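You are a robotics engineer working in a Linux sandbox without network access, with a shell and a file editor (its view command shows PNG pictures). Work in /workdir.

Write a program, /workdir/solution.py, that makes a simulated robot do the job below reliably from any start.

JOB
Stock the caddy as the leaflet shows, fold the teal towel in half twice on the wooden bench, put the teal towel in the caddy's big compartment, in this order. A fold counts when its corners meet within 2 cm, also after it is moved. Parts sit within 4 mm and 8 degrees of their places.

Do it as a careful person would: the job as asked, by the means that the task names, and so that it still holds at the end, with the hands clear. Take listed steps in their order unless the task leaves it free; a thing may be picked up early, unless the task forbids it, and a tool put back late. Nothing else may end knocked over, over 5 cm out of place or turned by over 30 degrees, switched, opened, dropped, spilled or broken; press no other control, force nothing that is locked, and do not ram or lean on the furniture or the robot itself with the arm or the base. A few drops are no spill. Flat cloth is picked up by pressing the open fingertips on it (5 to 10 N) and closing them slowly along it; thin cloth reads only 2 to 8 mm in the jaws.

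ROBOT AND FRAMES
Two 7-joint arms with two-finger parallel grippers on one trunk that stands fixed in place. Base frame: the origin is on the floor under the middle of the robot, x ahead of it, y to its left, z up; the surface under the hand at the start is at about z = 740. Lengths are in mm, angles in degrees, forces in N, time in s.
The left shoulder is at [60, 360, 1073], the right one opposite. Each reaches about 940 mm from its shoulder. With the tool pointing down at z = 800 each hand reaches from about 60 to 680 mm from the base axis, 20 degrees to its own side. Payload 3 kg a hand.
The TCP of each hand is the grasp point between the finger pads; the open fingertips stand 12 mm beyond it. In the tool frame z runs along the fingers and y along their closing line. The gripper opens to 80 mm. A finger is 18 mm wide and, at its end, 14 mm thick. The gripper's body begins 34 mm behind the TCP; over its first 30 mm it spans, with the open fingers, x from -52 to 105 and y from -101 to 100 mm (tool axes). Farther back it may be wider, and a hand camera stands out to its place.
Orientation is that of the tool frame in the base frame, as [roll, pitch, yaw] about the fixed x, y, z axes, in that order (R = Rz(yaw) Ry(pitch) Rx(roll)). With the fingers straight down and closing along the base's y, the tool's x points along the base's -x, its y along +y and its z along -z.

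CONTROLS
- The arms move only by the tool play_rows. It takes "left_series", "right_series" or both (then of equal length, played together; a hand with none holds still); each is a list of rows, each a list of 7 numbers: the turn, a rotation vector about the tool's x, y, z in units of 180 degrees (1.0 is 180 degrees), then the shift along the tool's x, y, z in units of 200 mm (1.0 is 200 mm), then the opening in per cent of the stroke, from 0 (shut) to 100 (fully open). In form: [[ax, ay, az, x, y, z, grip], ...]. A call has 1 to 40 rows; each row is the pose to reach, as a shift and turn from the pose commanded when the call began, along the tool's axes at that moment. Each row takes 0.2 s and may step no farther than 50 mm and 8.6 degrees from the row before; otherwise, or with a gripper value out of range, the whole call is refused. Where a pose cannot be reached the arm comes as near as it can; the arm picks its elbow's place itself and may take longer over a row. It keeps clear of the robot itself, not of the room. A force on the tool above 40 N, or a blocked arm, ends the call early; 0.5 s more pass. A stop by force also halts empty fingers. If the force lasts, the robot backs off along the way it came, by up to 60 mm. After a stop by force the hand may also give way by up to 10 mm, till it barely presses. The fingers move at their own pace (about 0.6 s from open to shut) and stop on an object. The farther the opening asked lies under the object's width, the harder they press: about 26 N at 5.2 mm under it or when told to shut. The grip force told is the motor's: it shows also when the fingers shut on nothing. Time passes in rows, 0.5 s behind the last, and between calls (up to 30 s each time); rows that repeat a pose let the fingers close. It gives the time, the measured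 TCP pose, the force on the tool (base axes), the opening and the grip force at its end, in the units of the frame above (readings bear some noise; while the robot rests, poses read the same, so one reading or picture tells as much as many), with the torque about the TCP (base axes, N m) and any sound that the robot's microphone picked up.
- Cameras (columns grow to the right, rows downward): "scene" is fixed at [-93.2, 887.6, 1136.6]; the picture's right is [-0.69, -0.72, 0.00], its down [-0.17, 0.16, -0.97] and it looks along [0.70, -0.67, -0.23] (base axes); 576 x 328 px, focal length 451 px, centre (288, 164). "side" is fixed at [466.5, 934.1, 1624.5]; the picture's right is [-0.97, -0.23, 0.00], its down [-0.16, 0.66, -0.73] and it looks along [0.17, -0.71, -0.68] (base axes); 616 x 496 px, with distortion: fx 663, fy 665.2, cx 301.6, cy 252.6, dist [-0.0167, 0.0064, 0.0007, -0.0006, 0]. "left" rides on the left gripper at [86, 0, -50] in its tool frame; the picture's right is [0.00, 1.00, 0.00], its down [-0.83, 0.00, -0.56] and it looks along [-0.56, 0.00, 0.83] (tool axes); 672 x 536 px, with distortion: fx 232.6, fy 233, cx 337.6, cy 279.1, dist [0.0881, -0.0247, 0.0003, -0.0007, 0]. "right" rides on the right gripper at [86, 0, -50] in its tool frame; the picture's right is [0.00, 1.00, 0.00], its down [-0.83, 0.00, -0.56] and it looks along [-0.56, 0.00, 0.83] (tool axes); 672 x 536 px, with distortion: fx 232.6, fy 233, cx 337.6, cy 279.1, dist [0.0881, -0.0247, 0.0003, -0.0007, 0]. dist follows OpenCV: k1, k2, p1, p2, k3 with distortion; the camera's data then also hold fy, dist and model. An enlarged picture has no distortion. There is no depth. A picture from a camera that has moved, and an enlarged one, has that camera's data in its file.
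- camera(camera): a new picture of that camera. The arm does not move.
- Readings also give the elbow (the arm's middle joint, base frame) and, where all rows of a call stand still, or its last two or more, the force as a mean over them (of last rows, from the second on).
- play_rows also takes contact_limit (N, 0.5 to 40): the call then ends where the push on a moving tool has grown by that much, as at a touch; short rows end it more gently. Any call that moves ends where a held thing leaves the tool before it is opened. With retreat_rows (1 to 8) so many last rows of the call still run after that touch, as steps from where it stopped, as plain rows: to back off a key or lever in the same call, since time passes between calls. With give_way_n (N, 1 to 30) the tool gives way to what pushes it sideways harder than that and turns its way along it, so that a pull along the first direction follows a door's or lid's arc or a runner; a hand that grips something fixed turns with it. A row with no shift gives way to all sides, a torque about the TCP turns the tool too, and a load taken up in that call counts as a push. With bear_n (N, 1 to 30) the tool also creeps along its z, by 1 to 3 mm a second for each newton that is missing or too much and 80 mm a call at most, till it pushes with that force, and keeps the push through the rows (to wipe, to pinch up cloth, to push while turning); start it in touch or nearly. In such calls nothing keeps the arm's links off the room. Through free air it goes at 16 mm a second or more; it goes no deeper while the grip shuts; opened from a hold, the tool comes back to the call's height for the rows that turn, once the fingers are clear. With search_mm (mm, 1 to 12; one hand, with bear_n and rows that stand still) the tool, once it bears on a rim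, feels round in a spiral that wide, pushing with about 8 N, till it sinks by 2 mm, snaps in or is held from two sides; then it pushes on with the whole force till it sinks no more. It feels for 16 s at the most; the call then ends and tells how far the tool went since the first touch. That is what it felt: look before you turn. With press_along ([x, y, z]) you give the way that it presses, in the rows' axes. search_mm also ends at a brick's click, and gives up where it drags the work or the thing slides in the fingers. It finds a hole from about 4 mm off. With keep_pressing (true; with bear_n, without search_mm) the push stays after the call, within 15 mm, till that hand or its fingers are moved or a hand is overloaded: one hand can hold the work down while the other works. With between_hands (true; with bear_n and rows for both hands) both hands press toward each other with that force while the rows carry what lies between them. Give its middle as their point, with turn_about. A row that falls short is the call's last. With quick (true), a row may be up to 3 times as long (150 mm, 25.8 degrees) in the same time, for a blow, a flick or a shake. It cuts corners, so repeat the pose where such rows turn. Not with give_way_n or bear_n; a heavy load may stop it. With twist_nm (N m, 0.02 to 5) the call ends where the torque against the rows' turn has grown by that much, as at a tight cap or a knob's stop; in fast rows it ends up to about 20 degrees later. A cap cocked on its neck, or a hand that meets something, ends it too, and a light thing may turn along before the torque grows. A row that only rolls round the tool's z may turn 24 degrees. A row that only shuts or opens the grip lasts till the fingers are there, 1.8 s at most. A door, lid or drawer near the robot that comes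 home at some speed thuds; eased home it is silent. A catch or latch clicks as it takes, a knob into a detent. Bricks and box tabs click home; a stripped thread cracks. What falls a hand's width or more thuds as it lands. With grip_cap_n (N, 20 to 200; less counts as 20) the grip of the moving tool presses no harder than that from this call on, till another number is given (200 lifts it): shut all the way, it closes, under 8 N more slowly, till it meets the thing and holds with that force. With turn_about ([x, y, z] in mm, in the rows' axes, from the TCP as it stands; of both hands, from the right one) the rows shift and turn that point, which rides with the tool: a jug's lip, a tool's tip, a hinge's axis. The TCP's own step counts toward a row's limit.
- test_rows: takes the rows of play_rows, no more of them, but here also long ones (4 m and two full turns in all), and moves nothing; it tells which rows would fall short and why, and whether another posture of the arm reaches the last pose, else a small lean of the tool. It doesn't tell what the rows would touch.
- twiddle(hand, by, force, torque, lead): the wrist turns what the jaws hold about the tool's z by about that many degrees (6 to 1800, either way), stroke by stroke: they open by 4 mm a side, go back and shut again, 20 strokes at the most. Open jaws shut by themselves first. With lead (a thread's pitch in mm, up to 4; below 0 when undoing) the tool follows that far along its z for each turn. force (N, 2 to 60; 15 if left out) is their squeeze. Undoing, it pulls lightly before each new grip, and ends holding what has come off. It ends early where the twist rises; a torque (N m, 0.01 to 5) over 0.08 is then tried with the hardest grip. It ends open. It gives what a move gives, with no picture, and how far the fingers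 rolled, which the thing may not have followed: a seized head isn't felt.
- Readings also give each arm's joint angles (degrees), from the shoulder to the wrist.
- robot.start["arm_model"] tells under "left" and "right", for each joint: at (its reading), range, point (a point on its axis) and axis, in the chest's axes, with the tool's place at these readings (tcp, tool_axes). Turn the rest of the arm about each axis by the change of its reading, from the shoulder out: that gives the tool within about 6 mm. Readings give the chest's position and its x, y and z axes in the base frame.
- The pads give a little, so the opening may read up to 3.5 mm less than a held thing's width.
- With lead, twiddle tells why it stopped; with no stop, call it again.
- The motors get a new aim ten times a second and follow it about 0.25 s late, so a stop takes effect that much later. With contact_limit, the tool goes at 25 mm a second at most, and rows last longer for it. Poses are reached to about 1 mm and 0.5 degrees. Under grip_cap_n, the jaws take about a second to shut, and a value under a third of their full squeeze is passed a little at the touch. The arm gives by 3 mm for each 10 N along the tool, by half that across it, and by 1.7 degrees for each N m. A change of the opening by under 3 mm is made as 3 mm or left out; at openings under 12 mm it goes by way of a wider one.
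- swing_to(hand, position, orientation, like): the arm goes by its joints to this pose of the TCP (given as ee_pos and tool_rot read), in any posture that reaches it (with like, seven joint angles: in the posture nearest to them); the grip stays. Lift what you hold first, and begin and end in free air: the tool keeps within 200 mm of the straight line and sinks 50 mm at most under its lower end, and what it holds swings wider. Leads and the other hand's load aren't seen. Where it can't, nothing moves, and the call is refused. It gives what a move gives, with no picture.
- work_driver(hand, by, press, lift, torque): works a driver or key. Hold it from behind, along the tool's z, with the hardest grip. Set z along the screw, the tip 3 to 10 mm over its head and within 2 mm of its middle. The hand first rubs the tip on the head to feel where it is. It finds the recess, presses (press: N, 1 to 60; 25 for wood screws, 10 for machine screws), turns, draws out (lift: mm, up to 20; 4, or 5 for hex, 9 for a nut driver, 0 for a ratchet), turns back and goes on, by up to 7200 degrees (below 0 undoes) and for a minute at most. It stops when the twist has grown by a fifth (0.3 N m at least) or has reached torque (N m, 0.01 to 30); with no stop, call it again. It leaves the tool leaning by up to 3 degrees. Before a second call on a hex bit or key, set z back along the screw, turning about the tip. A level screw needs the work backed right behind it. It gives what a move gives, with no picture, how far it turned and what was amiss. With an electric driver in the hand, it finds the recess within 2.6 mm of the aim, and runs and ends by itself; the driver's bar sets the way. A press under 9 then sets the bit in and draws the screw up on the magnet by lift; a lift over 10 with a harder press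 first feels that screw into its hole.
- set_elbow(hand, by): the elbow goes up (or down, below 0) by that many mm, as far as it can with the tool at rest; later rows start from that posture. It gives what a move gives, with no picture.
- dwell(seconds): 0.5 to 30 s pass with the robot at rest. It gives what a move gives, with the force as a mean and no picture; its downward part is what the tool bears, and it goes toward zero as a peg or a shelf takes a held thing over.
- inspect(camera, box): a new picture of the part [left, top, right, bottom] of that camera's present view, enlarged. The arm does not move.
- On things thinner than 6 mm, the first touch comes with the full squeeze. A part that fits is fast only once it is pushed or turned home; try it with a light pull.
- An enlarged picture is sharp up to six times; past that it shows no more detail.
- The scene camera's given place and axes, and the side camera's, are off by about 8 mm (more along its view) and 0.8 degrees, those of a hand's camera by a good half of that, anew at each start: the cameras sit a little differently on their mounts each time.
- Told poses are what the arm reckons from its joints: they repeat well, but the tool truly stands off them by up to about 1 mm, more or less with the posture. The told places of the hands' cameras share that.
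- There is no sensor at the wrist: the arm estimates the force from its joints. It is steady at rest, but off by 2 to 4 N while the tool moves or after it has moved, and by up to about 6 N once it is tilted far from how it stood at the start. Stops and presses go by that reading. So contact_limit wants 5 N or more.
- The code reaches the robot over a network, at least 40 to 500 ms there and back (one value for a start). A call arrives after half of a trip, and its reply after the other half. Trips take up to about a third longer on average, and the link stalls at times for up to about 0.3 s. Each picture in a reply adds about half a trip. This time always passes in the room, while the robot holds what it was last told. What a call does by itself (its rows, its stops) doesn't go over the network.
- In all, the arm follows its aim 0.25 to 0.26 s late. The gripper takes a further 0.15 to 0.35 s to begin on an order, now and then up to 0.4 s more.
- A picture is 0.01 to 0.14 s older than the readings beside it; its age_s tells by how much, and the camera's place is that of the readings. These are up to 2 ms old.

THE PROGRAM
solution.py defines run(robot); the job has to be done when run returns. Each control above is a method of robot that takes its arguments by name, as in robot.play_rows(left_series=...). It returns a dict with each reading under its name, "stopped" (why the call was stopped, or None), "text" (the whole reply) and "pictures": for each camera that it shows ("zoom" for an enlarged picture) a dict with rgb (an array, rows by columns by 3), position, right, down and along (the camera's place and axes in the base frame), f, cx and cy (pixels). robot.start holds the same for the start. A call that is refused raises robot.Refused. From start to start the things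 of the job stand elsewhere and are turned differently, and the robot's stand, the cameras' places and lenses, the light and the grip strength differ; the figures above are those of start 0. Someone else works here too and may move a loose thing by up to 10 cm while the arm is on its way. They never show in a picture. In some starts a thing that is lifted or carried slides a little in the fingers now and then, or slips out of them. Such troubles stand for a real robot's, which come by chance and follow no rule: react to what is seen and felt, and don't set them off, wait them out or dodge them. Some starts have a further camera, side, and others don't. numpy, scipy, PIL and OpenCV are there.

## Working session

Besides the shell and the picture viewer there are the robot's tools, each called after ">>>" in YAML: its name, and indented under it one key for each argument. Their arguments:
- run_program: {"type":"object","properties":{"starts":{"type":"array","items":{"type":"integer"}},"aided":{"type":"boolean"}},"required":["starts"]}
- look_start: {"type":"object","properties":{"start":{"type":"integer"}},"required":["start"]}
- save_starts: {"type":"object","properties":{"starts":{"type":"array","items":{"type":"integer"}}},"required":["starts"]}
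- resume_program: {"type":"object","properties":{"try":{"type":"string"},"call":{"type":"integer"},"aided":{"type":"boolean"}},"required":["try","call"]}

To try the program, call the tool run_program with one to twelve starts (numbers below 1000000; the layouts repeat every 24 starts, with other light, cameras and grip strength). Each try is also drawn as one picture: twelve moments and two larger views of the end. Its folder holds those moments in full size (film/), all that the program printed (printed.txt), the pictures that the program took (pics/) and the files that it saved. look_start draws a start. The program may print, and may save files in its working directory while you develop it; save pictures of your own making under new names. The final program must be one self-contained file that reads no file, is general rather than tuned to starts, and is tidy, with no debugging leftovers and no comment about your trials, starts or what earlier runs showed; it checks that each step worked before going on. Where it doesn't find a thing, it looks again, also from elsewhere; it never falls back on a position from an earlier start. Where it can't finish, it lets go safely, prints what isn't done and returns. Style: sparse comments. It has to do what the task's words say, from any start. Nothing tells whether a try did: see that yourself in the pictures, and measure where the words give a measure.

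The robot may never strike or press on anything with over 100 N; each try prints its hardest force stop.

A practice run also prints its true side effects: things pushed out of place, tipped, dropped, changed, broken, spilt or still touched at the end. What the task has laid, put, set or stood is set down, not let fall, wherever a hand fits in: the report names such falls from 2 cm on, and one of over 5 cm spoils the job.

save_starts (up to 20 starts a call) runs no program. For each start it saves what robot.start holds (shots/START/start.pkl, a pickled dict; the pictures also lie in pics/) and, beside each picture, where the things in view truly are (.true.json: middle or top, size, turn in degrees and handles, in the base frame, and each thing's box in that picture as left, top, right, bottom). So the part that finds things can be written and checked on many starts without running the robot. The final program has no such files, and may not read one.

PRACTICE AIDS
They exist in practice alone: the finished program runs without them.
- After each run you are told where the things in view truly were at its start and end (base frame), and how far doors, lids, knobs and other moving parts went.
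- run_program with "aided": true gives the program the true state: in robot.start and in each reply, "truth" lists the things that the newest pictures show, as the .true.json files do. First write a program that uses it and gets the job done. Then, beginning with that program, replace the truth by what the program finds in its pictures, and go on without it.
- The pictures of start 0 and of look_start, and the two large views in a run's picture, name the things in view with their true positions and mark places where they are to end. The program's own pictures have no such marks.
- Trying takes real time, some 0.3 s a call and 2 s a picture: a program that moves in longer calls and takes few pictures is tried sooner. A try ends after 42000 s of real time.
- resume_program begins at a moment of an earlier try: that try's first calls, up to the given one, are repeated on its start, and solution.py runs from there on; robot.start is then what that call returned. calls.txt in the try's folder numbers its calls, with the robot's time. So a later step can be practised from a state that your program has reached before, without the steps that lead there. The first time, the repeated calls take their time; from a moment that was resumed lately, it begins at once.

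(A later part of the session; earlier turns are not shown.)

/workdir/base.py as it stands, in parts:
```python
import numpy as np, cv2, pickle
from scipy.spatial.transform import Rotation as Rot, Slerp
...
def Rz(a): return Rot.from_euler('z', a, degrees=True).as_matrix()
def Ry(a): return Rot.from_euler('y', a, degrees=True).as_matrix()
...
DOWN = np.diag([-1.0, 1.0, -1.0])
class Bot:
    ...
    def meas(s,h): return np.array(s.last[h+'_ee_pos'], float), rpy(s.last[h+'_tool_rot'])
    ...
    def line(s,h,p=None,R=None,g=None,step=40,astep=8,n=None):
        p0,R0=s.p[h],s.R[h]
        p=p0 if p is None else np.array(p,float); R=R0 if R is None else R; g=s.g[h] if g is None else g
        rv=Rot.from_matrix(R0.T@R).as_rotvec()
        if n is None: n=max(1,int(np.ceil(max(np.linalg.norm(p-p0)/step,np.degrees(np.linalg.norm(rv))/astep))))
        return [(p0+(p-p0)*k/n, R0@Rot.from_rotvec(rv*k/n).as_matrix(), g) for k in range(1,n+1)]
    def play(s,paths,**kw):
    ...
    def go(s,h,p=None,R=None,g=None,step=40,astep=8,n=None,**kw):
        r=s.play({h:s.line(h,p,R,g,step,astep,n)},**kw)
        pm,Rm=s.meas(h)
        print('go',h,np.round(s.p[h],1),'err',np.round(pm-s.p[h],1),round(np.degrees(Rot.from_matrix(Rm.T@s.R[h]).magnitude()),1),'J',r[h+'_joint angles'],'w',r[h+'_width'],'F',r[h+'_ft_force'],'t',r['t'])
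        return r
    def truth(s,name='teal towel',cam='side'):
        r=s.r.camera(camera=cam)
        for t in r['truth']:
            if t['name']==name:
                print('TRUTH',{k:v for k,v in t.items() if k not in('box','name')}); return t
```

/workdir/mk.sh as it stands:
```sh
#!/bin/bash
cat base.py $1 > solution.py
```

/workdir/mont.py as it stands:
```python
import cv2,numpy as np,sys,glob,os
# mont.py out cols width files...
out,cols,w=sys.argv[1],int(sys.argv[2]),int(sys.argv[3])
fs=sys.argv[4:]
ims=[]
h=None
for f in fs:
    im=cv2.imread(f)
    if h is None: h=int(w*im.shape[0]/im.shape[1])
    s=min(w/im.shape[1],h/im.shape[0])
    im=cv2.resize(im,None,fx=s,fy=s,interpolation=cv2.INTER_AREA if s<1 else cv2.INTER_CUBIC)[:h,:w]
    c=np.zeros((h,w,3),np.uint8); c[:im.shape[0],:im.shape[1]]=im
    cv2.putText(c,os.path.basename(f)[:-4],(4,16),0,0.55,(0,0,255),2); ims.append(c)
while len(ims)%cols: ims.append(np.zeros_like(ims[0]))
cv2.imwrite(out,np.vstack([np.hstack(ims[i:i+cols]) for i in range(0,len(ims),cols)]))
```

View /workdir/pics/a.jpg

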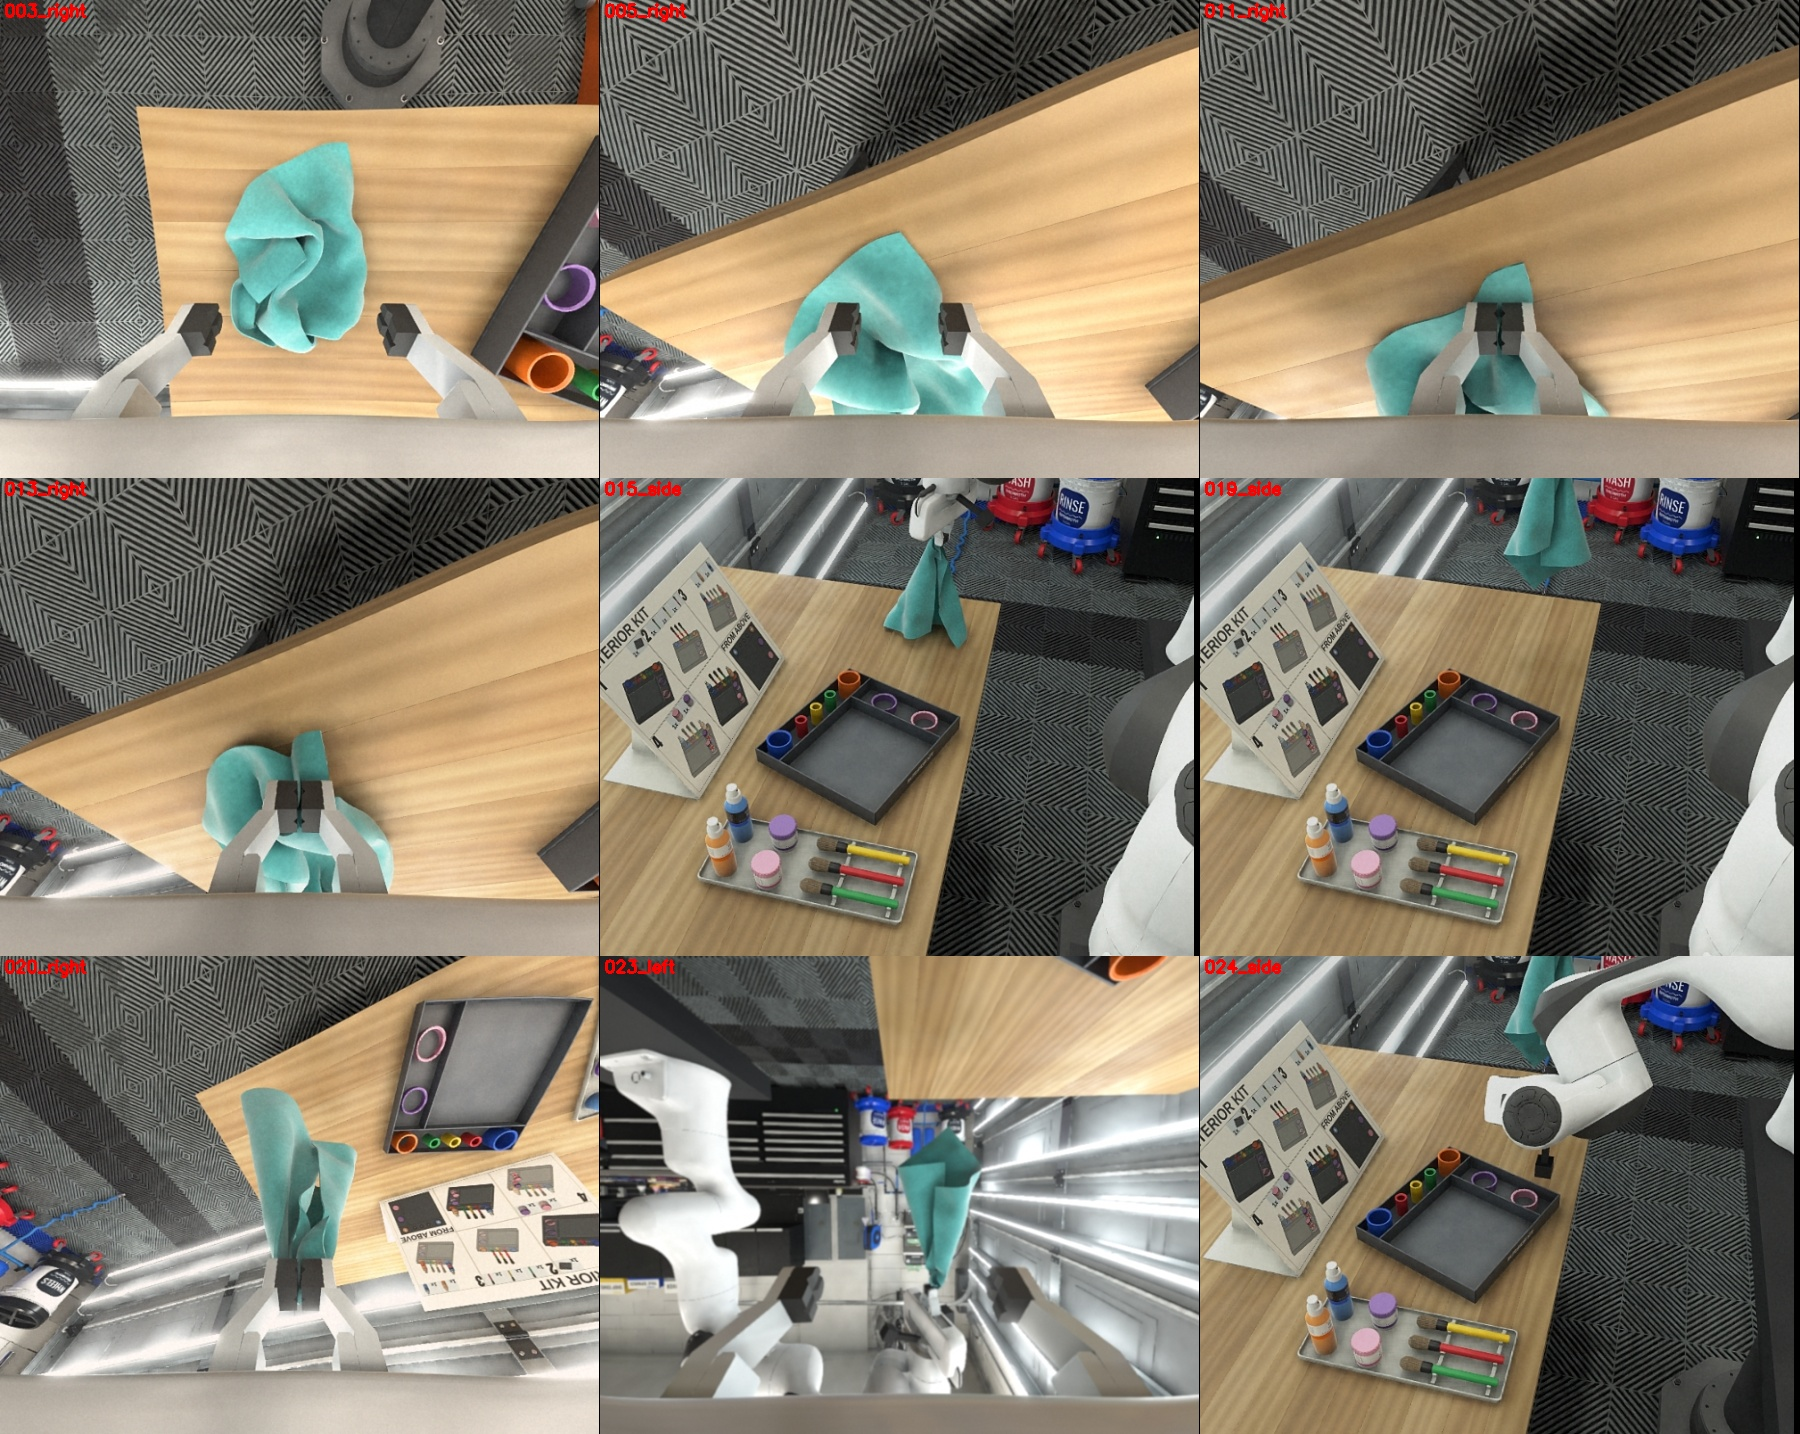

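```bash
cd /workdir; which gcc g++ cc clang; python3 - <<'E'
import re
s=open('base.py').read()
s=s.replace("import numpy as np, cv2, pickle","import numpy as np, cv2, pickle, time\nT0=time.time()")
s=s.replace("""        print('go',h,np.round(s.p[h],1),'err',np.round(pm-s.p[h],1),round(np.degrees(Rot.from_matrix(Rm.T@s.R[h]).magnitude()),1),'J',r[h+'_joint angles'],'w',r[h+'_width'],'F',r[h+'_ft_force'],'t',r['t'])""",
"""        e=np.linalg.norm(pm-s.p[h])
        if e>8: print('SHORT',h,np.round(s.p[h]),np.round(pm),r[h+'_joint angles']); s.p[h],s.R[h]=pm,Rm""")
s=s.replace("print('TRUTH',{k:v for k,v in t.items() if k not in('box','name')}); return t","print('TRUTH',np.array(t['own_corners']).astype(int).tolist(),'top',t['top_z'],'open',t['lies_open'],'t',r['t'],'wall',round(time.time()-T0)); return t")
s+='''
    def pinch(s,p,yaw,g=50,force=7,tilt=0,z0=790,n=5):
        R=Rz(yaw)@Ry(-tilt)@DOWN
        s.play({'right':s.line('right',[p[0],p[1],z0],R,g=g)})
        s.go('right',[p[0],p[1],757],step=20)
        r=s.play({'right':[(s.p['right'],R,g)]*2+[(s.p['right'],R,x) for x in np.linspace(g,0,n+1)[1:]]},bear_n=force)
        print('pinch',np.round(p[:2]),'z',r['right_ee_pos'][2],'w',r['right_width'],'gf',r['right_grasp_force'],'F',r['right_ft_force'],'t',r['t'],'wall',round(time.time()-T0))
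    def path(s,pts,step=30,h='right',astep=8,**kw):
        p0,R0,g0=s.p[h],s.R[h],s.g[h]; out=[]
        for q in pts:
            if not isinstance(q,tuple): q=(q,)
            seg=s.line(h,*q,step=step,astep=astep); out+=seg; s.p[h],s.R[h],s.g[h]=seg[-1]
        s.p[h],s.R[h],s.g[h]=p0,R0,g0
        r=s.play({h:out},**kw)
        pm,Rm=s.meas(h)
        if np.linalg.norm(pm-s.p[h])>8: print('SHORT',h,np.round(s.p[h]),np.round(pm),r[h+'_joint angles']); s.p[h],s.R[h]=pm,Rm
        return r
    def look(s,c):
        s.path([([s.p['right'][0],s.p['right'][1],max(s.p['right'][2],810)],None,100),([c[0]+10,c[1],950],Ry(25)@DOWN,100)],step=45)
        return s.truth(cam='right')
def tr(r,name):
    return [t for t in r['truth'] if t['name']==name][0]
'''
open('base.py','w').write(s)
E
cat > p3.py <<'E'
def run(robot):
    b=Bot(robot); print('epoch',time.time())
    t=tr(robot.start,'teal towel'); be=tr(robot.start,'wooden bench')['top']
    x0,y0=be[0]-405,be[1]-615
    c=np.array(t['own_corners'][3]); m=np.array(t['centre'])
    u=m-c; u[2]=0; u/=np.linalg.norm(u)
    p=c+u*22
    yaw=np.degrees(np.arctan2(u[1],u[0]))
    b.pinch(p,yaw,g=40,n=3)
    far=np.array([x0+290,y0+80]); near=np.array([x0+40,y0+310])
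    R=Rz(-43)@DOWN
    b.path([[p[0],p[1],800],([m[0],m[1],1000]),([far[0]-30,far[1]+30,1140],R)],step=40)
    b.truth()
    b.path([[far[0]-30,far[1]+30,1100],[near[0],near[1],765]],step=30)
    b.go('right',g=60)
    b.look((far+near)/2)
    print('epoch',time.time())
E
./mk.sh p3.py; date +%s
```

```text
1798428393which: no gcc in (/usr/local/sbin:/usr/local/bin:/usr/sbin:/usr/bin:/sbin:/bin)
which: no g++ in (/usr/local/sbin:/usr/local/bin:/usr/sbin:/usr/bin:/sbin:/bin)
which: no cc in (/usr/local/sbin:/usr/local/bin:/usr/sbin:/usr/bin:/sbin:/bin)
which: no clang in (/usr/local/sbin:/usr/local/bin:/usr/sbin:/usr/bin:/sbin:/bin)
```

>>> run_program:
  starts: [0,3,5,9]
  aided: true

```text
start 0: the program crashed; ended at 14 s after 5 calls; force stops 0; side effects: none; picture: runs/005_start0/film.png
truly, at the start (base frame, mm): grey caddy middle [726.0, 94.0, 762.0], turned -110.0 degrees; green brush middle [652.0, 425.0, 758.0], turned -90.0 degrees; red brush middle [652.0, 385.0, 758.0], turned -90.0 degrees; yellow brush middle [652.0, 345.0, 758.0], turned -90.0 degrees; orange bottle middle [858.0, 419.0, 805.0], turned -90.0 degrees; blue bottle middle [858.0, 351.0, 805.0], turned -90.0 degrees; purple jar middle [784.0, 349.0, 768.0], turned -90.0 degrees; pink jar middle [784.0, 421.0, 768.0], turned -90.0 degrees; teal towel middle [691.0, -304.0, 759.0], its own corners [[695.0, -267.0, 742.0], [781.0, -342.0, 741.0], [719.0, -344.0, 783.0], [552.0, -250.0, 741.0]], 34% lying open; wooden bench top [930.0, 150.0, 740.0], turned -90.0 degrees; caddy's big compartment top [712.0, 136.0, 744.0], turned -110.0 degrees
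truly, at the end (base frame, mm): grey caddy middle [726.0, 94.0, 762.0], turned -110.0 degrees; green brush middle [652.0, 425.0, 758.0], turned -90.0 degrees; red brush middle [652.0, 385.0, 758.0], turned -90.0 degrees; yellow brush middle [652.0, 345.0, 758.0], turned -90.0 degrees; orange bottle middle [858.0, 419.0, 805.0], turned -90.0 degrees; blue bottle middle [858.0, 351.0, 805.0], turned -90.0 degrees; purple jar middle [784.0, 349.0, 768.0], turned -90.0 degrees; pink jar middle [784.0, 421.0, 768.0], turned -90.0 degrees; teal towel middle [690.0, -303.0, 759.0], its own corners [[695.0, -268.0, 742.0], [781.0, -342.0, 741.0], [718.0, -344.0, 777.0], [547.0, -240.0, 741.0]], 35% lying open; wooden bench top [930.0, 150.0, 740.0], turned -90.0 degrees; caddy's big compartment top [712.0, 136.0, 744.0], turned -110.0 degrees
epoch 1798428438.3068562
pinch [ 573. -258.] z 754.1 w 0.0 gf 2.0 F [0.1, -1.7, 7.0] t 10.3 wall 41
Traceback (most recent call last):
  File "solution.py", line 84, in run
    b.truth()
    ~~~~~~~^^
  File "solution.py", line 49, in truth
    print('TRUTH',np.array(t['own_corners']).astype(int).tolist(),'top',t['top_z'],'open',t['lies_open'],'t',r['t'],'wall',round(time.time()-T0)); return t
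                                                                                                             ~^^^^^
KeyError: 't'

start 3: the program crashed; ended at 14 s after 5 calls; force stops 0; side effects: kit towel is still touched; picture: runs/005_start3/film.png
truly, at the start (base frame, mm): grey caddy middle [744.0, 43.0, 762.0], turned 105.0 degrees; green brush middle [652.0, 375.0, 758.0], turned -90.0 degrees; red brush middle [652.0, 335.0, 758.0], turned -90.0 degrees; yellow brush middle [652.0, 295.0, 758.0], turned -90.0 degrees; orange bottle middle [860.0, 420.0, 801.0], turned -21.0 degrees; blue bottle middle [846.0, 293.0, 805.0], turned 167.0 degrees; purple jar middle [784.0, 299.0, 768.0], turned -90.0 degrees; pink jar middle [784.0, 371.0, 768.0], turned -90.0 degrees; teal towel middle [671.0, -364.0, 758.0], its own corners [[691.0, -338.0, 741.0], [737.0, -435.0, 741.0], [688.0, -403.0, 791.0], [577.0, -264.0, 741.0]], 29% lying open; wooden bench top [930.0, 100.0, 740.0], turned -90.0 degrees; caddy's big compartment top [780.0, 16.0, 744.0], turned 105.0 degrees; white drying tray middle [730.0, 334.0, 749.0], turned -90.0 degrees
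truly, at the end (base frame, mm): grey caddy middle [744.0, 43.0, 762.0], turned 105.0 degrees; green brush middle [652.0, 375.0, 758.0], turned -90.0 degrees; red brush middle [652.0, 335.0, 758.0], turned -90.0 degrees; yellow brush middle [652.0, 295.0, 758.0], turned -90.0 degrees; orange bottle middle [860.0, 420.0, 801.0], turned -21.0 degrees; blue bottle middle [846.0, 293.0, 805.0], turned 167.0 degrees; purple jar middle [784.0, 299.0, 768.0], turned -90.0 degrees; pink jar middle [784.0, 371.0, 768.0], turned -90.0 degrees; teal towel middle [783.0, -427.0, 957.0], its own corners [[787.0, -404.0, 903.0], [769.0, -471.0, 774.0], [794.0, -430.0, 859.0], [779.0, -388.0, 1119.0]], 17% lying open; wooden bench top [930.0, 100.0, 740.0], turned -90.0 degrees; caddy's big compartment top [780.0, 16.0, 744.0], turned 105.0 degrees; white drying tray middle [730.0, 334.0, 749.0], turned -90.0 degrees
epoch 1798428436.5090177
pinch [ 592. -280.] z 754.2 w 2.0 gf 9.2 F [-0.9, 0.7, 8.0] t 10.3 wall 50
Traceback (most recent call last):
  File "solution.py", line 84, in run
    b.truth()
    ~~~~~~~^^
  File "solution.py", line 49, in truth
    print('TRUTH',np.array(t['own_corners']).astype(int).tolist(),'top',t['top_z'],'open',t['lies_open'],'t',r['t'],'wall',round(time.time()-T0)); return t
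                                                                                                             ~^^^^^
KeyError: 't'

start 5: the program crashed; ended at 16 s after 5 calls; force stops 0; side effects: kit towel is still touched; picture: runs/005_start5/film.png
truly, at the start (base frame, mm): grey caddy middle [735.0, -21.0, 762.0], turned -162.0 degrees; green brush middle [652.0, 275.0, 758.0], turned -90.0 degrees; red brush middle [652.0, 235.0, 758.0], turned -90.0 degrees; yellow brush middle [652.0, 195.0, 758.0], turned -90.0 degrees; orange bottle middle [821.0, 390.0, 801.0], turned 63.0 degrees; blue bottle middle [858.0, 201.0, 805.0], turned -90.0 degrees; purple jar middle [784.0, 199.0, 768.0], turned -90.0 degrees; pink jar middle [784.0, 271.0, 768.0], turned -90.0 degrees; teal towel middle [709.0, -463.0, 763.0], its own corners [[725.0, -443.0, 741.0], [760.0, -536.0, 741.0], [735.0, -499.0, 793.0], [600.0, -396.0, 741.0]], 26% lying open; wooden bench top [930.0, 0.0, 740.0], turned -90.0 degrees; caddy's big compartment top [759.0, 16.0, 744.0], turned -162.0 degrees; white drying tray middle [730.0, 235.0, 749.0], turned -90.0 degrees
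truly, at the end (base frame, mm): grey caddy middle [735.0, -21.0, 762.0], turned -162.0 degrees; green brush middle [652.0, 275.0, 758.0], turned -90.0 degrees; red brush middle [652.0, 235.0, 758.0], turned -90.0 degrees; yellow brush middle [652.0, 195.0, 758.0], turned -90.0 degrees; orange bottle middle [821.0, 390.0, 801.0], turned 63.0 degrees; blue bottle middle [858.0, 201.0, 805.0], turned -90.0 degrees; purple jar middle [784.0, 199.0, 768.0], turned -90.0 degrees; pink jar middle [784.0, 271.0, 768.0], turned -90.0 degrees; teal towel middle [806.0, -529.0, 1021.0], its own corners [[815.0, -497.0, 921.0], [813.0, -591.0, 855.0], [744.0, -518.0, 988.0], [764.0, -480.0, 1102.0]], 17% lying open; wooden bench top [930.0, 0.0, 740.0], turned -90.0 degrees; caddy's big compartment top [759.0, 16.0, 744.0], turned -162.0 degrees; white drying tray middle [730.0, 235.0, 749.0], turned -90.0 degrees
epoch 1798428436.567168
pinch [ 619. -408.] z 755.6 w 2.6 gf 13.5 F [0.3, 0.7, 6.3] t 11.2 wall 53
Traceback (most recent call last):
  File "solution.py", line 84, in run
    b.truth()
    ~~~~~~~^^
  File "solution.py", line 49, in truth
    print('TRUTH',np.array(t['own_corners']).astype(int).tolist(),'top',t['top_z'],'open',t['lies_open'],'t',r['t'],'wall',round(time.time()-T0)); return t
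                                                                                                             ~^^^^^
KeyError: 't'

start 9: the program crashed; ended at 15 s after 5 calls; force stops 0; side effects: none; picture: runs/005_start9/film.png
truly, at the start (base frame, mm): grey caddy middle [795.0, 101.0, 762.0], turned -110.0 degrees; green brush middle [702.0, 425.0, 758.0], turned -90.0 degrees; red brush middle [702.0, 385.0, 758.0], turned -90.0 degrees; yellow brush middle [702.0, 345.0, 758.0], turned -90.0 degrees; orange bottle middle [916.0, 526.0, 801.0], turned 66.0 degrees; blue bottle middle [908.0, 351.0, 805.0], turned -90.0 degrees; purple jar middle [834.0, 349.0, 768.0], turned -90.0 degrees; pink jar middle [834.0, 421.0, 768.0], turned -90.0 degrees; teal towel middle [753.0, -281.0, 761.0], its own corners [[775.0, -280.0, 741.0], [816.0, -344.0, 756.0], [765.0, -334.0, 781.0], [689.0, -170.0, 741.0]], 28% lying open; wooden bench top [980.0, 150.0, 740.0], turned -90.0 degrees; caddy's big compartment top [780.0, 144.0, 744.0], turned -110.0 degrees; white drying tray middle [780.0, 385.0, 749.0], turned -90.0 degrees
truly, at the end (base frame, mm): grey caddy middle [795.0, 101.0, 762.0], turned -110.0 degrees; green brush middle [702.0, 425.0, 758.0], turned -90.0 degrees; red brush middle [702.0, 385.0, 758.0], turned -90.0 degrees; yellow brush middle [702.0, 345.0, 758.0], turned -90.0 degrees; orange bottle middle [916.0, 526.0, 801.0], turned 66.0 degrees; blue bottle middle [908.0, 351.0, 805.0], turned -90.0 degrees; purple jar middle [834.0, 349.0, 768.0], turned -90.0 degrees; pink jar middle [834.0, 421.0, 768.0], turned -90.0 degrees; teal towel middle [751.0, -280.0, 760.0], its own corners [[775.0, -280.0,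 741.0], [815.0, -345.0, 756.0], [746.0, -338.0, 776.0], [689.0, -165.0, 741.0]], 29% lying open; caddy's big compartment top [780.0, 144.0, 744.0], turned -110.0 degrees; white drying tray middle [780.0, 385.0, 749.0], turned -90.0 degrees
epoch 1798428438.5142658
pinch [ 700. -189.] z 754.0 w 0.0 gf 1.2 F [0.8, 0.4, 7.3] t 10.8 wall 43
SHORT right [ 835. -355. 1140.] [ 822. -344. 1114.] [2.9, 54.1, -5.4, 28.8, 4.2, 97.4, 46.0]
Traceback (most recent call last):
  File "solution.py", line 84, in run
    b.truth()
    ~~~~~~~^^
  File "solution.py", line 49, in truth
    print('TRUTH',np.array(t['own_corners']).astype(int).tolist(),'top',t['top_z'],'open',t['lies_open'],'t',r['t'],'wall',round(time.time()-T0)); return t
                                                                                                             ~^^^^^
KeyError: 't'
```

```bash
cd /workdir; ls runs; python3 mont.py pics/a.jpg 4 480 $(for d in $(ls -d runs/* | tail -4); do ls $d/pics/*_right.png | tail -1; done) $(for d in $(ls -d runs/* | tail -4); do ls $d/pics/*_side.png | tail -1; done)
```

```text
003_start0
004_start0
005_start0
005_start3
005_start5
005_start9
```

View /workdir/pics/a.jpg

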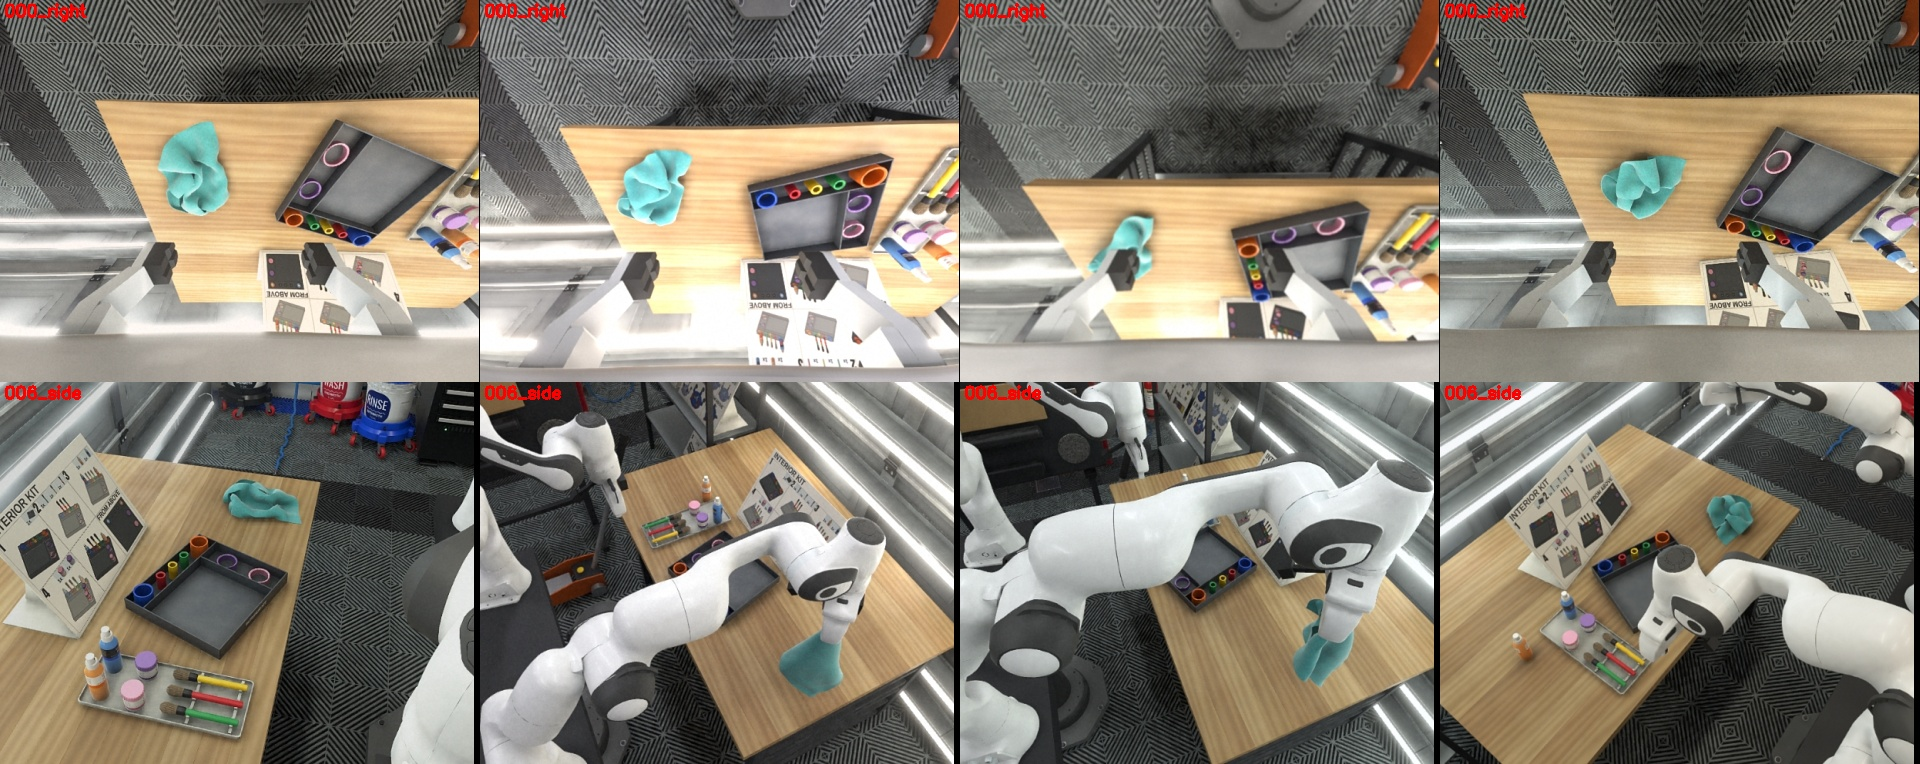

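```bash
cd /workdir; sed -i "s/'t',r\['t'\],'wall',round(time.time()-T0)); return t/'t',s.last['t'],'wall',round(time.time()-T0)); return t/" base.py
cat >> base.py <<'E'
import builtins
_LOG=open('log.txt','w')
def print(*a):
    builtins.print(*a,file=_LOG,flush=True)
E
cat > p3.py <<'E'
def run(robot):
    b=Bot(robot)
    t=tr(robot.start,'teal towel'); be=tr(robot.start,'wooden bench')['top']
    x0,y0=be[0]-405,be[1]-615
    c=np.array(t['own_corners'][3]); m=np.array(t['centre'])
    u=m-c; u[2]=0; u/=np.linalg.norm(u)
    p=c+u*30
    yaw=np.degrees(np.arctan2(u[1],u[0]))
    b.pinch(p,yaw,g=60,n=8)
    far=np.array([min(x0+290,815),y0+80]); near=np.array([x0+40,y0+310])
    R=Rz(-43)@DOWN
    b.path([[p[0],p[1],800],([m[0],m[1],1000]),([far[0]-40,far[1]+40,1160],R)],step=40)
    b.truth()
    b.path([[far[0]-30,far[1]+30,1100],[near[0],near[1],765]],step=30)
    b.go('right',g=60)
    b.look((far+near)/2)
E
./mk.sh p3.py
cat > last.sh <<'E'
#!/bin/bash
# prints the folders of the newest run
n=$(ls runs | sed 's/_.*//' | sort -n | tail -1); ls -dv runs/${n}_*
E
chmod +x last.sh
```

```text
(no output)
```

>>> run_program:
  starts: [0,3,5,9,14,20]
  aided: true

```text
start 0: the program ran to its end; ended at 22 s after 9 calls; force stops 0; side effects: none; picture: runs/006_start0/film.png
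truly, at the start (base frame, mm): grey caddy middle [726.0, 94.0, 762.0], turned -110.0 degrees; green brush middle [652.0, 425.0, 758.0], turned -90.0 degrees; red brush middle [652.0, 385.0, 758.0], turned -90.0 degrees; yellow brush middle [652.0, 345.0, 758.0], turned -90.0 degrees; orange bottle middle [858.0, 419.0, 805.0], turned -90.0 degrees; blue bottle middle [858.0, 351.0, 805.0], turned -90.0 degrees; purple jar middle [784.0, 349.0, 768.0], turned -90.0 degrees; pink jar middle [784.0, 421.0, 768.0], turned -90.0 degrees; teal towel middle [691.0, -304.0, 759.0], its own corners [[695.0, -267.0, 742.0], [781.0, -342.0, 741.0], [719.0, -344.0, 783.0], [552.0, -250.0, 741.0]], 34% lying open; wooden bench top [930.0, 150.0, 740.0], turned -90.0 degrees; caddy's big compartment top [712.0, 136.0, 744.0], turned -110.0 degrees
truly, at the end (base frame, mm): grey caddy middle [726.0, 94.0, 762.0], turned -110.0 degrees; green brush middle [652.0, 425.0, 758.0], turned -90.0 degrees; red brush middle [652.0, 385.0, 758.0], turned -90.0 degrees; yellow brush middle [652.0, 345.0, 758.0], turned -90.0 degrees; orange bottle middle [858.0, 419.0, 805.0], turned -90.0 degrees; blue bottle middle [858.0, 351.0, 805.0], turned -90.0 degrees; purple jar middle [784.0, 349.0, 768.0], turned -90.0 degrees; pink jar middle [784.0, 421.0, 768.0], turned -90.0 degrees; teal towel middle [670.0, -291.0, 754.0], its own corners [[689.0, -267.0, 741.0], [707.0, -434.0, 741.0], [697.0, -285.0, 741.0], [579.0, -156.0, 741.0]], 37% lying open; wooden bench top [930.0, 150.0, 740.0], turned -90.0 degrees; caddy's big compartment top [712.0, 136.0, 744.0], turned -110.0 degrees

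start 3: the program ran to its end; ended at 20 s after 9 calls; force stops 0; side effects: none; picture: runs/006_start3/film.png
truly, at the start (base frame, mm): grey caddy middle [744.0, 43.0, 762.0], turned 105.0 degrees; green brush middle [652.0, 375.0, 758.0], turned -90.0 degrees; red brush middle [652.0, 335.0, 758.0], turned -90.0 degrees; yellow brush middle [652.0, 295.0, 758.0], turned -90.0 degrees; orange bottle middle [860.0, 420.0, 801.0], turned -21.0 degrees; blue bottle middle [846.0, 293.0, 805.0], turned 167.0 degrees; purple jar middle [784.0, 299.0, 768.0], turned -90.0 degrees; pink jar middle [784.0, 371.0, 768.0], turned -90.0 degrees; teal towel middle [671.0, -364.0, 758.0], its own corners [[691.0, -338.0, 741.0], [737.0, -435.0, 741.0], [688.0, -403.0, 791.0], [577.0, -264.0, 741.0]], 29% lying open; wooden bench top [930.0, 100.0, 740.0], turned -90.0 degrees; caddy's big compartment top [780.0, 16.0, 744.0], turned 105.0 degrees; white drying tray middle [730.0, 334.0, 749.0], turned -90.0 degrees
truly, at the end (base frame, mm): grey caddy middle [744.0, 43.0, 762.0], turned 105.0 degrees; green brush middle [652.0, 375.0, 758.0], turned -90.0 degrees; red brush middle [652.0, 335.0, 758.0], turned -90.0 degrees; yellow brush middle [652.0, 295.0, 758.0], turned -90.0 degrees; orange bottle middle [860.0, 420.0, 801.0], turned -21.0 degrees; blue bottle middle [846.0, 293.0, 805.0], turned 167.0 degrees; purple jar middle [784.0, 299.0, 768.0], turned -90.0 degrees; pink jar middle [784.0, 371.0, 768.0], turned -90.0 degrees; teal towel middle [664.0, -308.0, 752.0], its own corners [[717.0, -288.0, 741.0], [762.0, -463.0, 741.0], [700.0, -287.0, 757.0], [531.0, -186.0, 741.0]], 50% lying open; wooden bench top [930.0, 100.0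, 740.0], turned -90.0 degrees; caddy's big compartment top [780.0, 16.0, 744.0], turned 105.0 degrees; white drying tray middle [730.0, 334.0, 749.0], turned -90.0 degrees

start 5: the program ran to its end; ended at 23 s after 9 calls; force stops 0; side effects: none; picture: runs/006_start5/film.png
truly, at the start (base frame, mm): grey caddy middle [735.0, -21.0, 762.0], turned -162.0 degrees; green brush middle [652.0, 275.0, 758.0], turned -90.0 degrees; red brush middle [652.0, 235.0, 758.0], turned -90.0 degrees; yellow brush middle [652.0, 195.0, 758.0], turned -90.0 degrees; orange bottle middle [821.0, 390.0, 801.0], turned 63.0 degrees; blue bottle middle [858.0, 201.0, 805.0], turned -90.0 degrees; purple jar middle [784.0, 199.0, 768.0], turned -90.0 degrees; pink jar middle [784.0, 271.0, 768.0], turned -90.0 degrees; teal towel middle [709.0, -463.0, 763.0], its own corners [[725.0, -443.0, 741.0], [760.0, -536.0, 741.0], [735.0, -499.0, 793.0], [600.0, -396.0, 741.0]], 26% lying open; wooden bench top [930.0, 0.0, 740.0], turned -90.0 degrees; caddy's big compartment top [759.0, 16.0, 744.0], turned -162.0 degrees; white drying tray middle [730.0, 235.0, 749.0], turned -90.0 degrees
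truly, at the end (base frame, mm): grey caddy middle [735.0, -21.0, 762.0], turned -162.0 degrees; green brush middle [652.0, 275.0, 758.0], turned -90.0 degrees; red brush middle [652.0, 235.0, 758.0], turned -90.0 degrees; yellow brush middle [652.0, 195.0, 758.0], turned -90.0 degrees; orange bottle middle [821.0, 390.0, 801.0], turned 63.0 degrees; blue bottle middle [858.0, 201.0, 805.0], turned -90.0 degrees; purple jar middle [784.0, 199.0, 768.0], turned -90.0 degrees; pink jar middle [784.0, 271.0, 768.0], turned -90.0 degrees; teal towel middle [661.0, -365.0, 752.0], its own corners [[740.0, -395.0, 741.0], [789.0, -467.0, 744.0], [538.0, -454.0, 741.0], [530.0, -280.0, 745.0]], 43% lying open; wooden bench top [930.0, 0.0, 740.0], turned -90.0 degrees; caddy's big compartment top [759.0, 16.0, 744.0], turned -162.0 degrees; white drying tray middle [730.0, 235.0, 749.0], turned -90.0 degrees

start 9: the program ran to its end; ended at 22 s after 9 calls; force stops 0; side effects: none; picture: runs/006_start9/film.png
truly, at the start (base frame, mm): grey caddy middle [795.0, 101.0, 762.0], turned -110.0 degrees; green brush middle [702.0, 425.0, 758.0], turned -90.0 degrees; red brush middle [702.0, 385.0, 758.0], turned -90.0 degrees; yellow brush middle [702.0, 345.0, 758.0], turned -90.0 degrees; orange bottle middle [916.0, 526.0, 801.0], turned 66.0 degrees; blue bottle middle [908.0, 351.0, 805.0], turned -90.0 degrees; purple jar middle [834.0, 349.0, 768.0], turned -90.0 degrees; pink jar middle [834.0, 421.0, 768.0], turned -90.0 degrees; teal towel middle [753.0, -281.0, 761.0], its own corners [[775.0, -280.0, 741.0], [816.0, -344.0, 756.0], [765.0, -334.0, 781.0], [689.0, -170.0, 741.0]], 28% lying open; wooden bench top [980.0, 150.0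, 740.0], turned -90.0 degrees; caddy's big compartment top [780.0, 144.0, 744.0], turned -110.0 degrees; white drying tray middle [780.0, 385.0, 749.0], turned -90.0 degrees
truly, at the end (base frame, mm): grey caddy middle [795.0, 101.0, 762.0], turned -110.0 degrees; green brush middle [702.0, 425.0, 758.0], turned -90.0 degrees; red brush middle [702.0, 385.0, 758.0], turned -90.0 degrees; yellow brush middle [702.0, 345.0, 758.0], turned -90.0 degrees; orange bottle middle [916.0, 526.0, 801.0], turned 66.0 degrees; blue bottle middle [908.0, 351.0, 805.0], turned -90.0 degrees; purple jar middle [834.0, 349.0, 768.0], turned -90.0 degrees; pink jar middle [834.0, 421.0, 768.0], turned -90.0 degrees; teal towel middle [749.0, -280.0, 759.0], its own corners [[775.0, -280.0, 741.0], [815.0, -345.0, 756.0], [742.0, -338.0, 771.0], [695.0, -162.0, 741.0]], 29% lying open; wooden bench top [980.0, 150.0, 740.0], turned -90.0 degrees; caddy's big compartment top [780.0, 144.0, 744.0], turned -110.0 degrees; white drying tray middle [780.0, 385.0, 749.0], turned -90.0 degrees

start 14: the program ran to its end; ended at 22 s after 9 calls; force stops 0; side effects: none; picture: runs/006_start14/film.png
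truly, at the start (base frame, mm): grey caddy middle [720.0, 16.0, 762.0], turned -79.0 degrees; green brush middle [652.0, 325.0, 758.0], turned -90.0 degrees; red brush middle [652.0, 285.0, 758.0], turned -90.0 degrees; yellow brush middle [652.0, 245.0, 758.0], turned -90.0 degrees; orange bottle middle [887.0, 391.0, 801.0], turned 49.0 degrees; blue bottle middle [858.0, 251.0, 805.0], turned -90.0 degrees; purple jar middle [784.0, 249.0, 768.0], turned -90.0 degrees; pink jar middle [784.0, 321.0, 768.0], turned -90.0 degrees; teal towel middle [744.0, -402.0, 759.0], its own corners [[762.0, -409.0, 741.0], [774.0, -503.0, 741.0], [735.0, -454.0, 781.0], [688.0, -275.0, 741.0]], 31% lying open; wooden bench top [930.0, 50.0, 740.0], turned -90.0 degrees; caddy's big compartment top [686.0, 45.0, 744.0], turned -79.0 degrees; white drying tray middle [730.0, 285.0, 749.0], turned -90.0 degrees
truly, at the end (base frame, mm): grey caddy middle [720.0, 16.0, 762.0], turned -79.0 degrees; green brush middle [652.0, 325.0, 758.0], turned -90.0 degrees; red brush middle [652.0, 285.0, 758.0], turned -90.0 degrees; yellow brush middle [652.0, 245.0, 758.0], turned -90.0 degrees; orange bottle middle [887.0, 391.0, 801.0], turned 49.0 degrees; blue bottle middle [858.0, 251.0, 805.0], turned -90.0 degrees; purple jar middle [784.0, 249.0, 768.0], turned -90.0 degrees; pink jar middle [784.0, 321.0, 768.0], turned -90.0 degrees; teal towel middle [672.0, -351.0, 751.0], its own corners [[745.0, -375.0, 751.0], [795.0, -505.0, 744.0], [680.0, -317.0, 741.0], [542.0, -205.0, 741.0]], 56% lying open; wooden bench top [930.0, 50.0, 740.0], turned -90.0 degrees; caddy's big compartment top [686.0, 45.0, 744.0], turned -79.0 degrees; white drying tray middle [730.0, 285.0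, 749.0], turned -90.0 degrees

start 20: the program ran to its end; ended at 21 s after 9 calls; force stops 0; side effects: none; picture: runs/006_start20/film.png
truly, at the start (base frame, mm): grey caddy middle [748.0, 154.0, 762.0], turned -124.0 degrees; green brush middle [652.0, 475.0, 758.0], turned -90.0 degrees; red brush middle [652.0, 435.0, 758.0], turned -90.0 degrees; yellow brush middle [652.0, 395.0, 758.0], turned -90.0 degrees; orange bottle middle [855.0, 454.0, 805.0], turned -99.0 degrees; blue bottle middle [858.0, 401.0, 805.0], turned -90.0 degrees; purple jar middle [784.0, 399.0, 768.0], turned -90.0 degrees; pink jar middle [784.0, 471.0, 768.0], turned -90.0 degrees; teal towel middle [675.0, -213.0, 759.0], its own corners [[693.0, -212.0, 741.0], [728.0, -285.0, 741.0], [656.0, -280.0, 775.0], [610.0, -79.0, 741.0]], 32% lying open; wooden bench top [930.0, 200.0, 740.0], turned -90.0 degrees; caddy's big compartment top [744.0, 199.0, 744.0], turned -124.0 degrees
truly, at the end (base frame, mm): grey caddy middle [748.0, 154.0, 762.0], turned -124.0 degrees; green brush middle [652.0, 475.0, 758.0], turned -90.0 degrees; red brush middle [652.0, 435.0, 758.0], turned -90.0 degrees; yellow brush middle [652.0, 395.0, 758.0], turned -90.0 degrees; orange bottle middle [855.0, 454.0, 805.0], turned -99.0 degrees; blue bottle middle [858.0, 401.0, 805.0], turned -90.0 degrees; purple jar middle [784.0, 399.0, 768.0], turned -90.0 degrees; pink jar middle [784.0, 471.0, 768.0], turned -90.0 degrees; teal towel middle [679.0, -211.0, 753.0], its own corners [[766.0, -231.0, 748.0], [772.0, -326.0, 741.0], [690.0, -192.0, 742.0], [538.0, -78.0, 745.0]], 45% lying open; wooden bench top [930.0, 200.0, 740.0], turned -90.0 degrees; caddy's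 big compartment top [744.0, 199.0, 744.0], turned -124.0 degrees
```

```bash
cd /workdir; for d in $(./last.sh); do echo $d; cat $d/log.txt; done; python3 mont.py pics/a.jpg 3 600 $(for d in $(./last.sh); do ls $d/pics/*_right.png | tail -1; done)
```

```text
runs/006_start0
pinch [ 580. -261.] z 754.1 w 2.7 gf 4.4 F [-0.1, -1.9, 6.8] t 11.1 wall 43
TRUTH [[795, -346, 928], [804, -432, 803], [759, -326, 890], [774, -324, 1126]] top 1156.0 open 0.19 t 14.3 wall 60
TRUTH [[689, -267, 741], [707, -434, 741], [697, -285, 741], [579, -156, 741]] top 783.0 open 0.37 t 22.2 wall 92
runs/006_start3
pinch [ 598. -286.] z 754.1 w 2.6 gf 36.9 F [0.8, -2.1, 6.7] t 7.2 wall 28
TRUTH [[799, -399, 960], [786, -465, 849], [776, -404, 942], [750, -376, 1143]] top 1166.0 open 0.17 t 10.6 wall 53
TRUTH [[717, -288, 741], [762, -463, 741], [700, -287, 757], [531, -186, 741]] top 779.0 open 0.5 t 19.4 wall 97
runs/006_start5
pinch [ 626. -412.] z 755.2 w 2.6 gf 34.0 F [2.3, -0.9, 7.5] t 8.7 wall 37
TRUTH [[828, -472, 935], [819, -525, 887], [727, -549, 1047], [743, -465, 1130]] top 1168.0 open 0.15 t 12.4 wall 65
TRUTH [[740, -395, 741], [789, -467, 744], [538, -454, 741], [530, -280, 745]] top 787.0 open 0.43 t 22.0 wall 118
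runs/006_start9
pinch [ 704. -196.] z 754.1 w 0.0 gf 32.9 F [-0.1, 1.1, 7.1] t 9.4 wall 38
STOP stopped in row 3 (right hand): the held thing left the tool; the commanded pose is now the measured one
TRUTH [[775, -280, 741], [815, -345, 756], [742, -338, 771], [695, -162, 741]] top 797.0 open 0.29 t 10.7 wall 47
TRUTH [[775, -280, 741], [815, -345, 756], [742, -338, 771], [695, -162, 741]] top 797.0 open 0.29 t 21.4 wall 64
runs/006_start14
pinch [ 700. -302.] z 754.2 w 2.8 gf 35.1 F [-1.2, 2.1, 7.9] t 9.3 wall 37
TRUTH [[795, -450, 932], [823, -493, 812], [742, -386, 910], [751, -419, 1146]] top 1165.0 open 0.16 t 12.8 wall 62
TRUTH [[745, -375, 751], [795, -505, 744], [680, -317, 741], [542, -205, 741]] top 778.0 open 0.56 t 21.4 wall 109
runs/006_start20
pinch [ 623. -106.] z 753.9 w 2.7 gf 27.1 F [-3.0, -0.2, 7.7] t 9.3 wall 39
TRUTH [[792, -303, 931], [843, -338, 799], [779, -287, 885], [759, -267, 1146]] top 1160.0 open 0.19 t 12.7 wall 60
TRUTH [[766, -231, 748], [772, -326, 741], [690, -192, 742], [538, -78, 745]] top 788.0 open 0.45 t 20.9 wall 96
```

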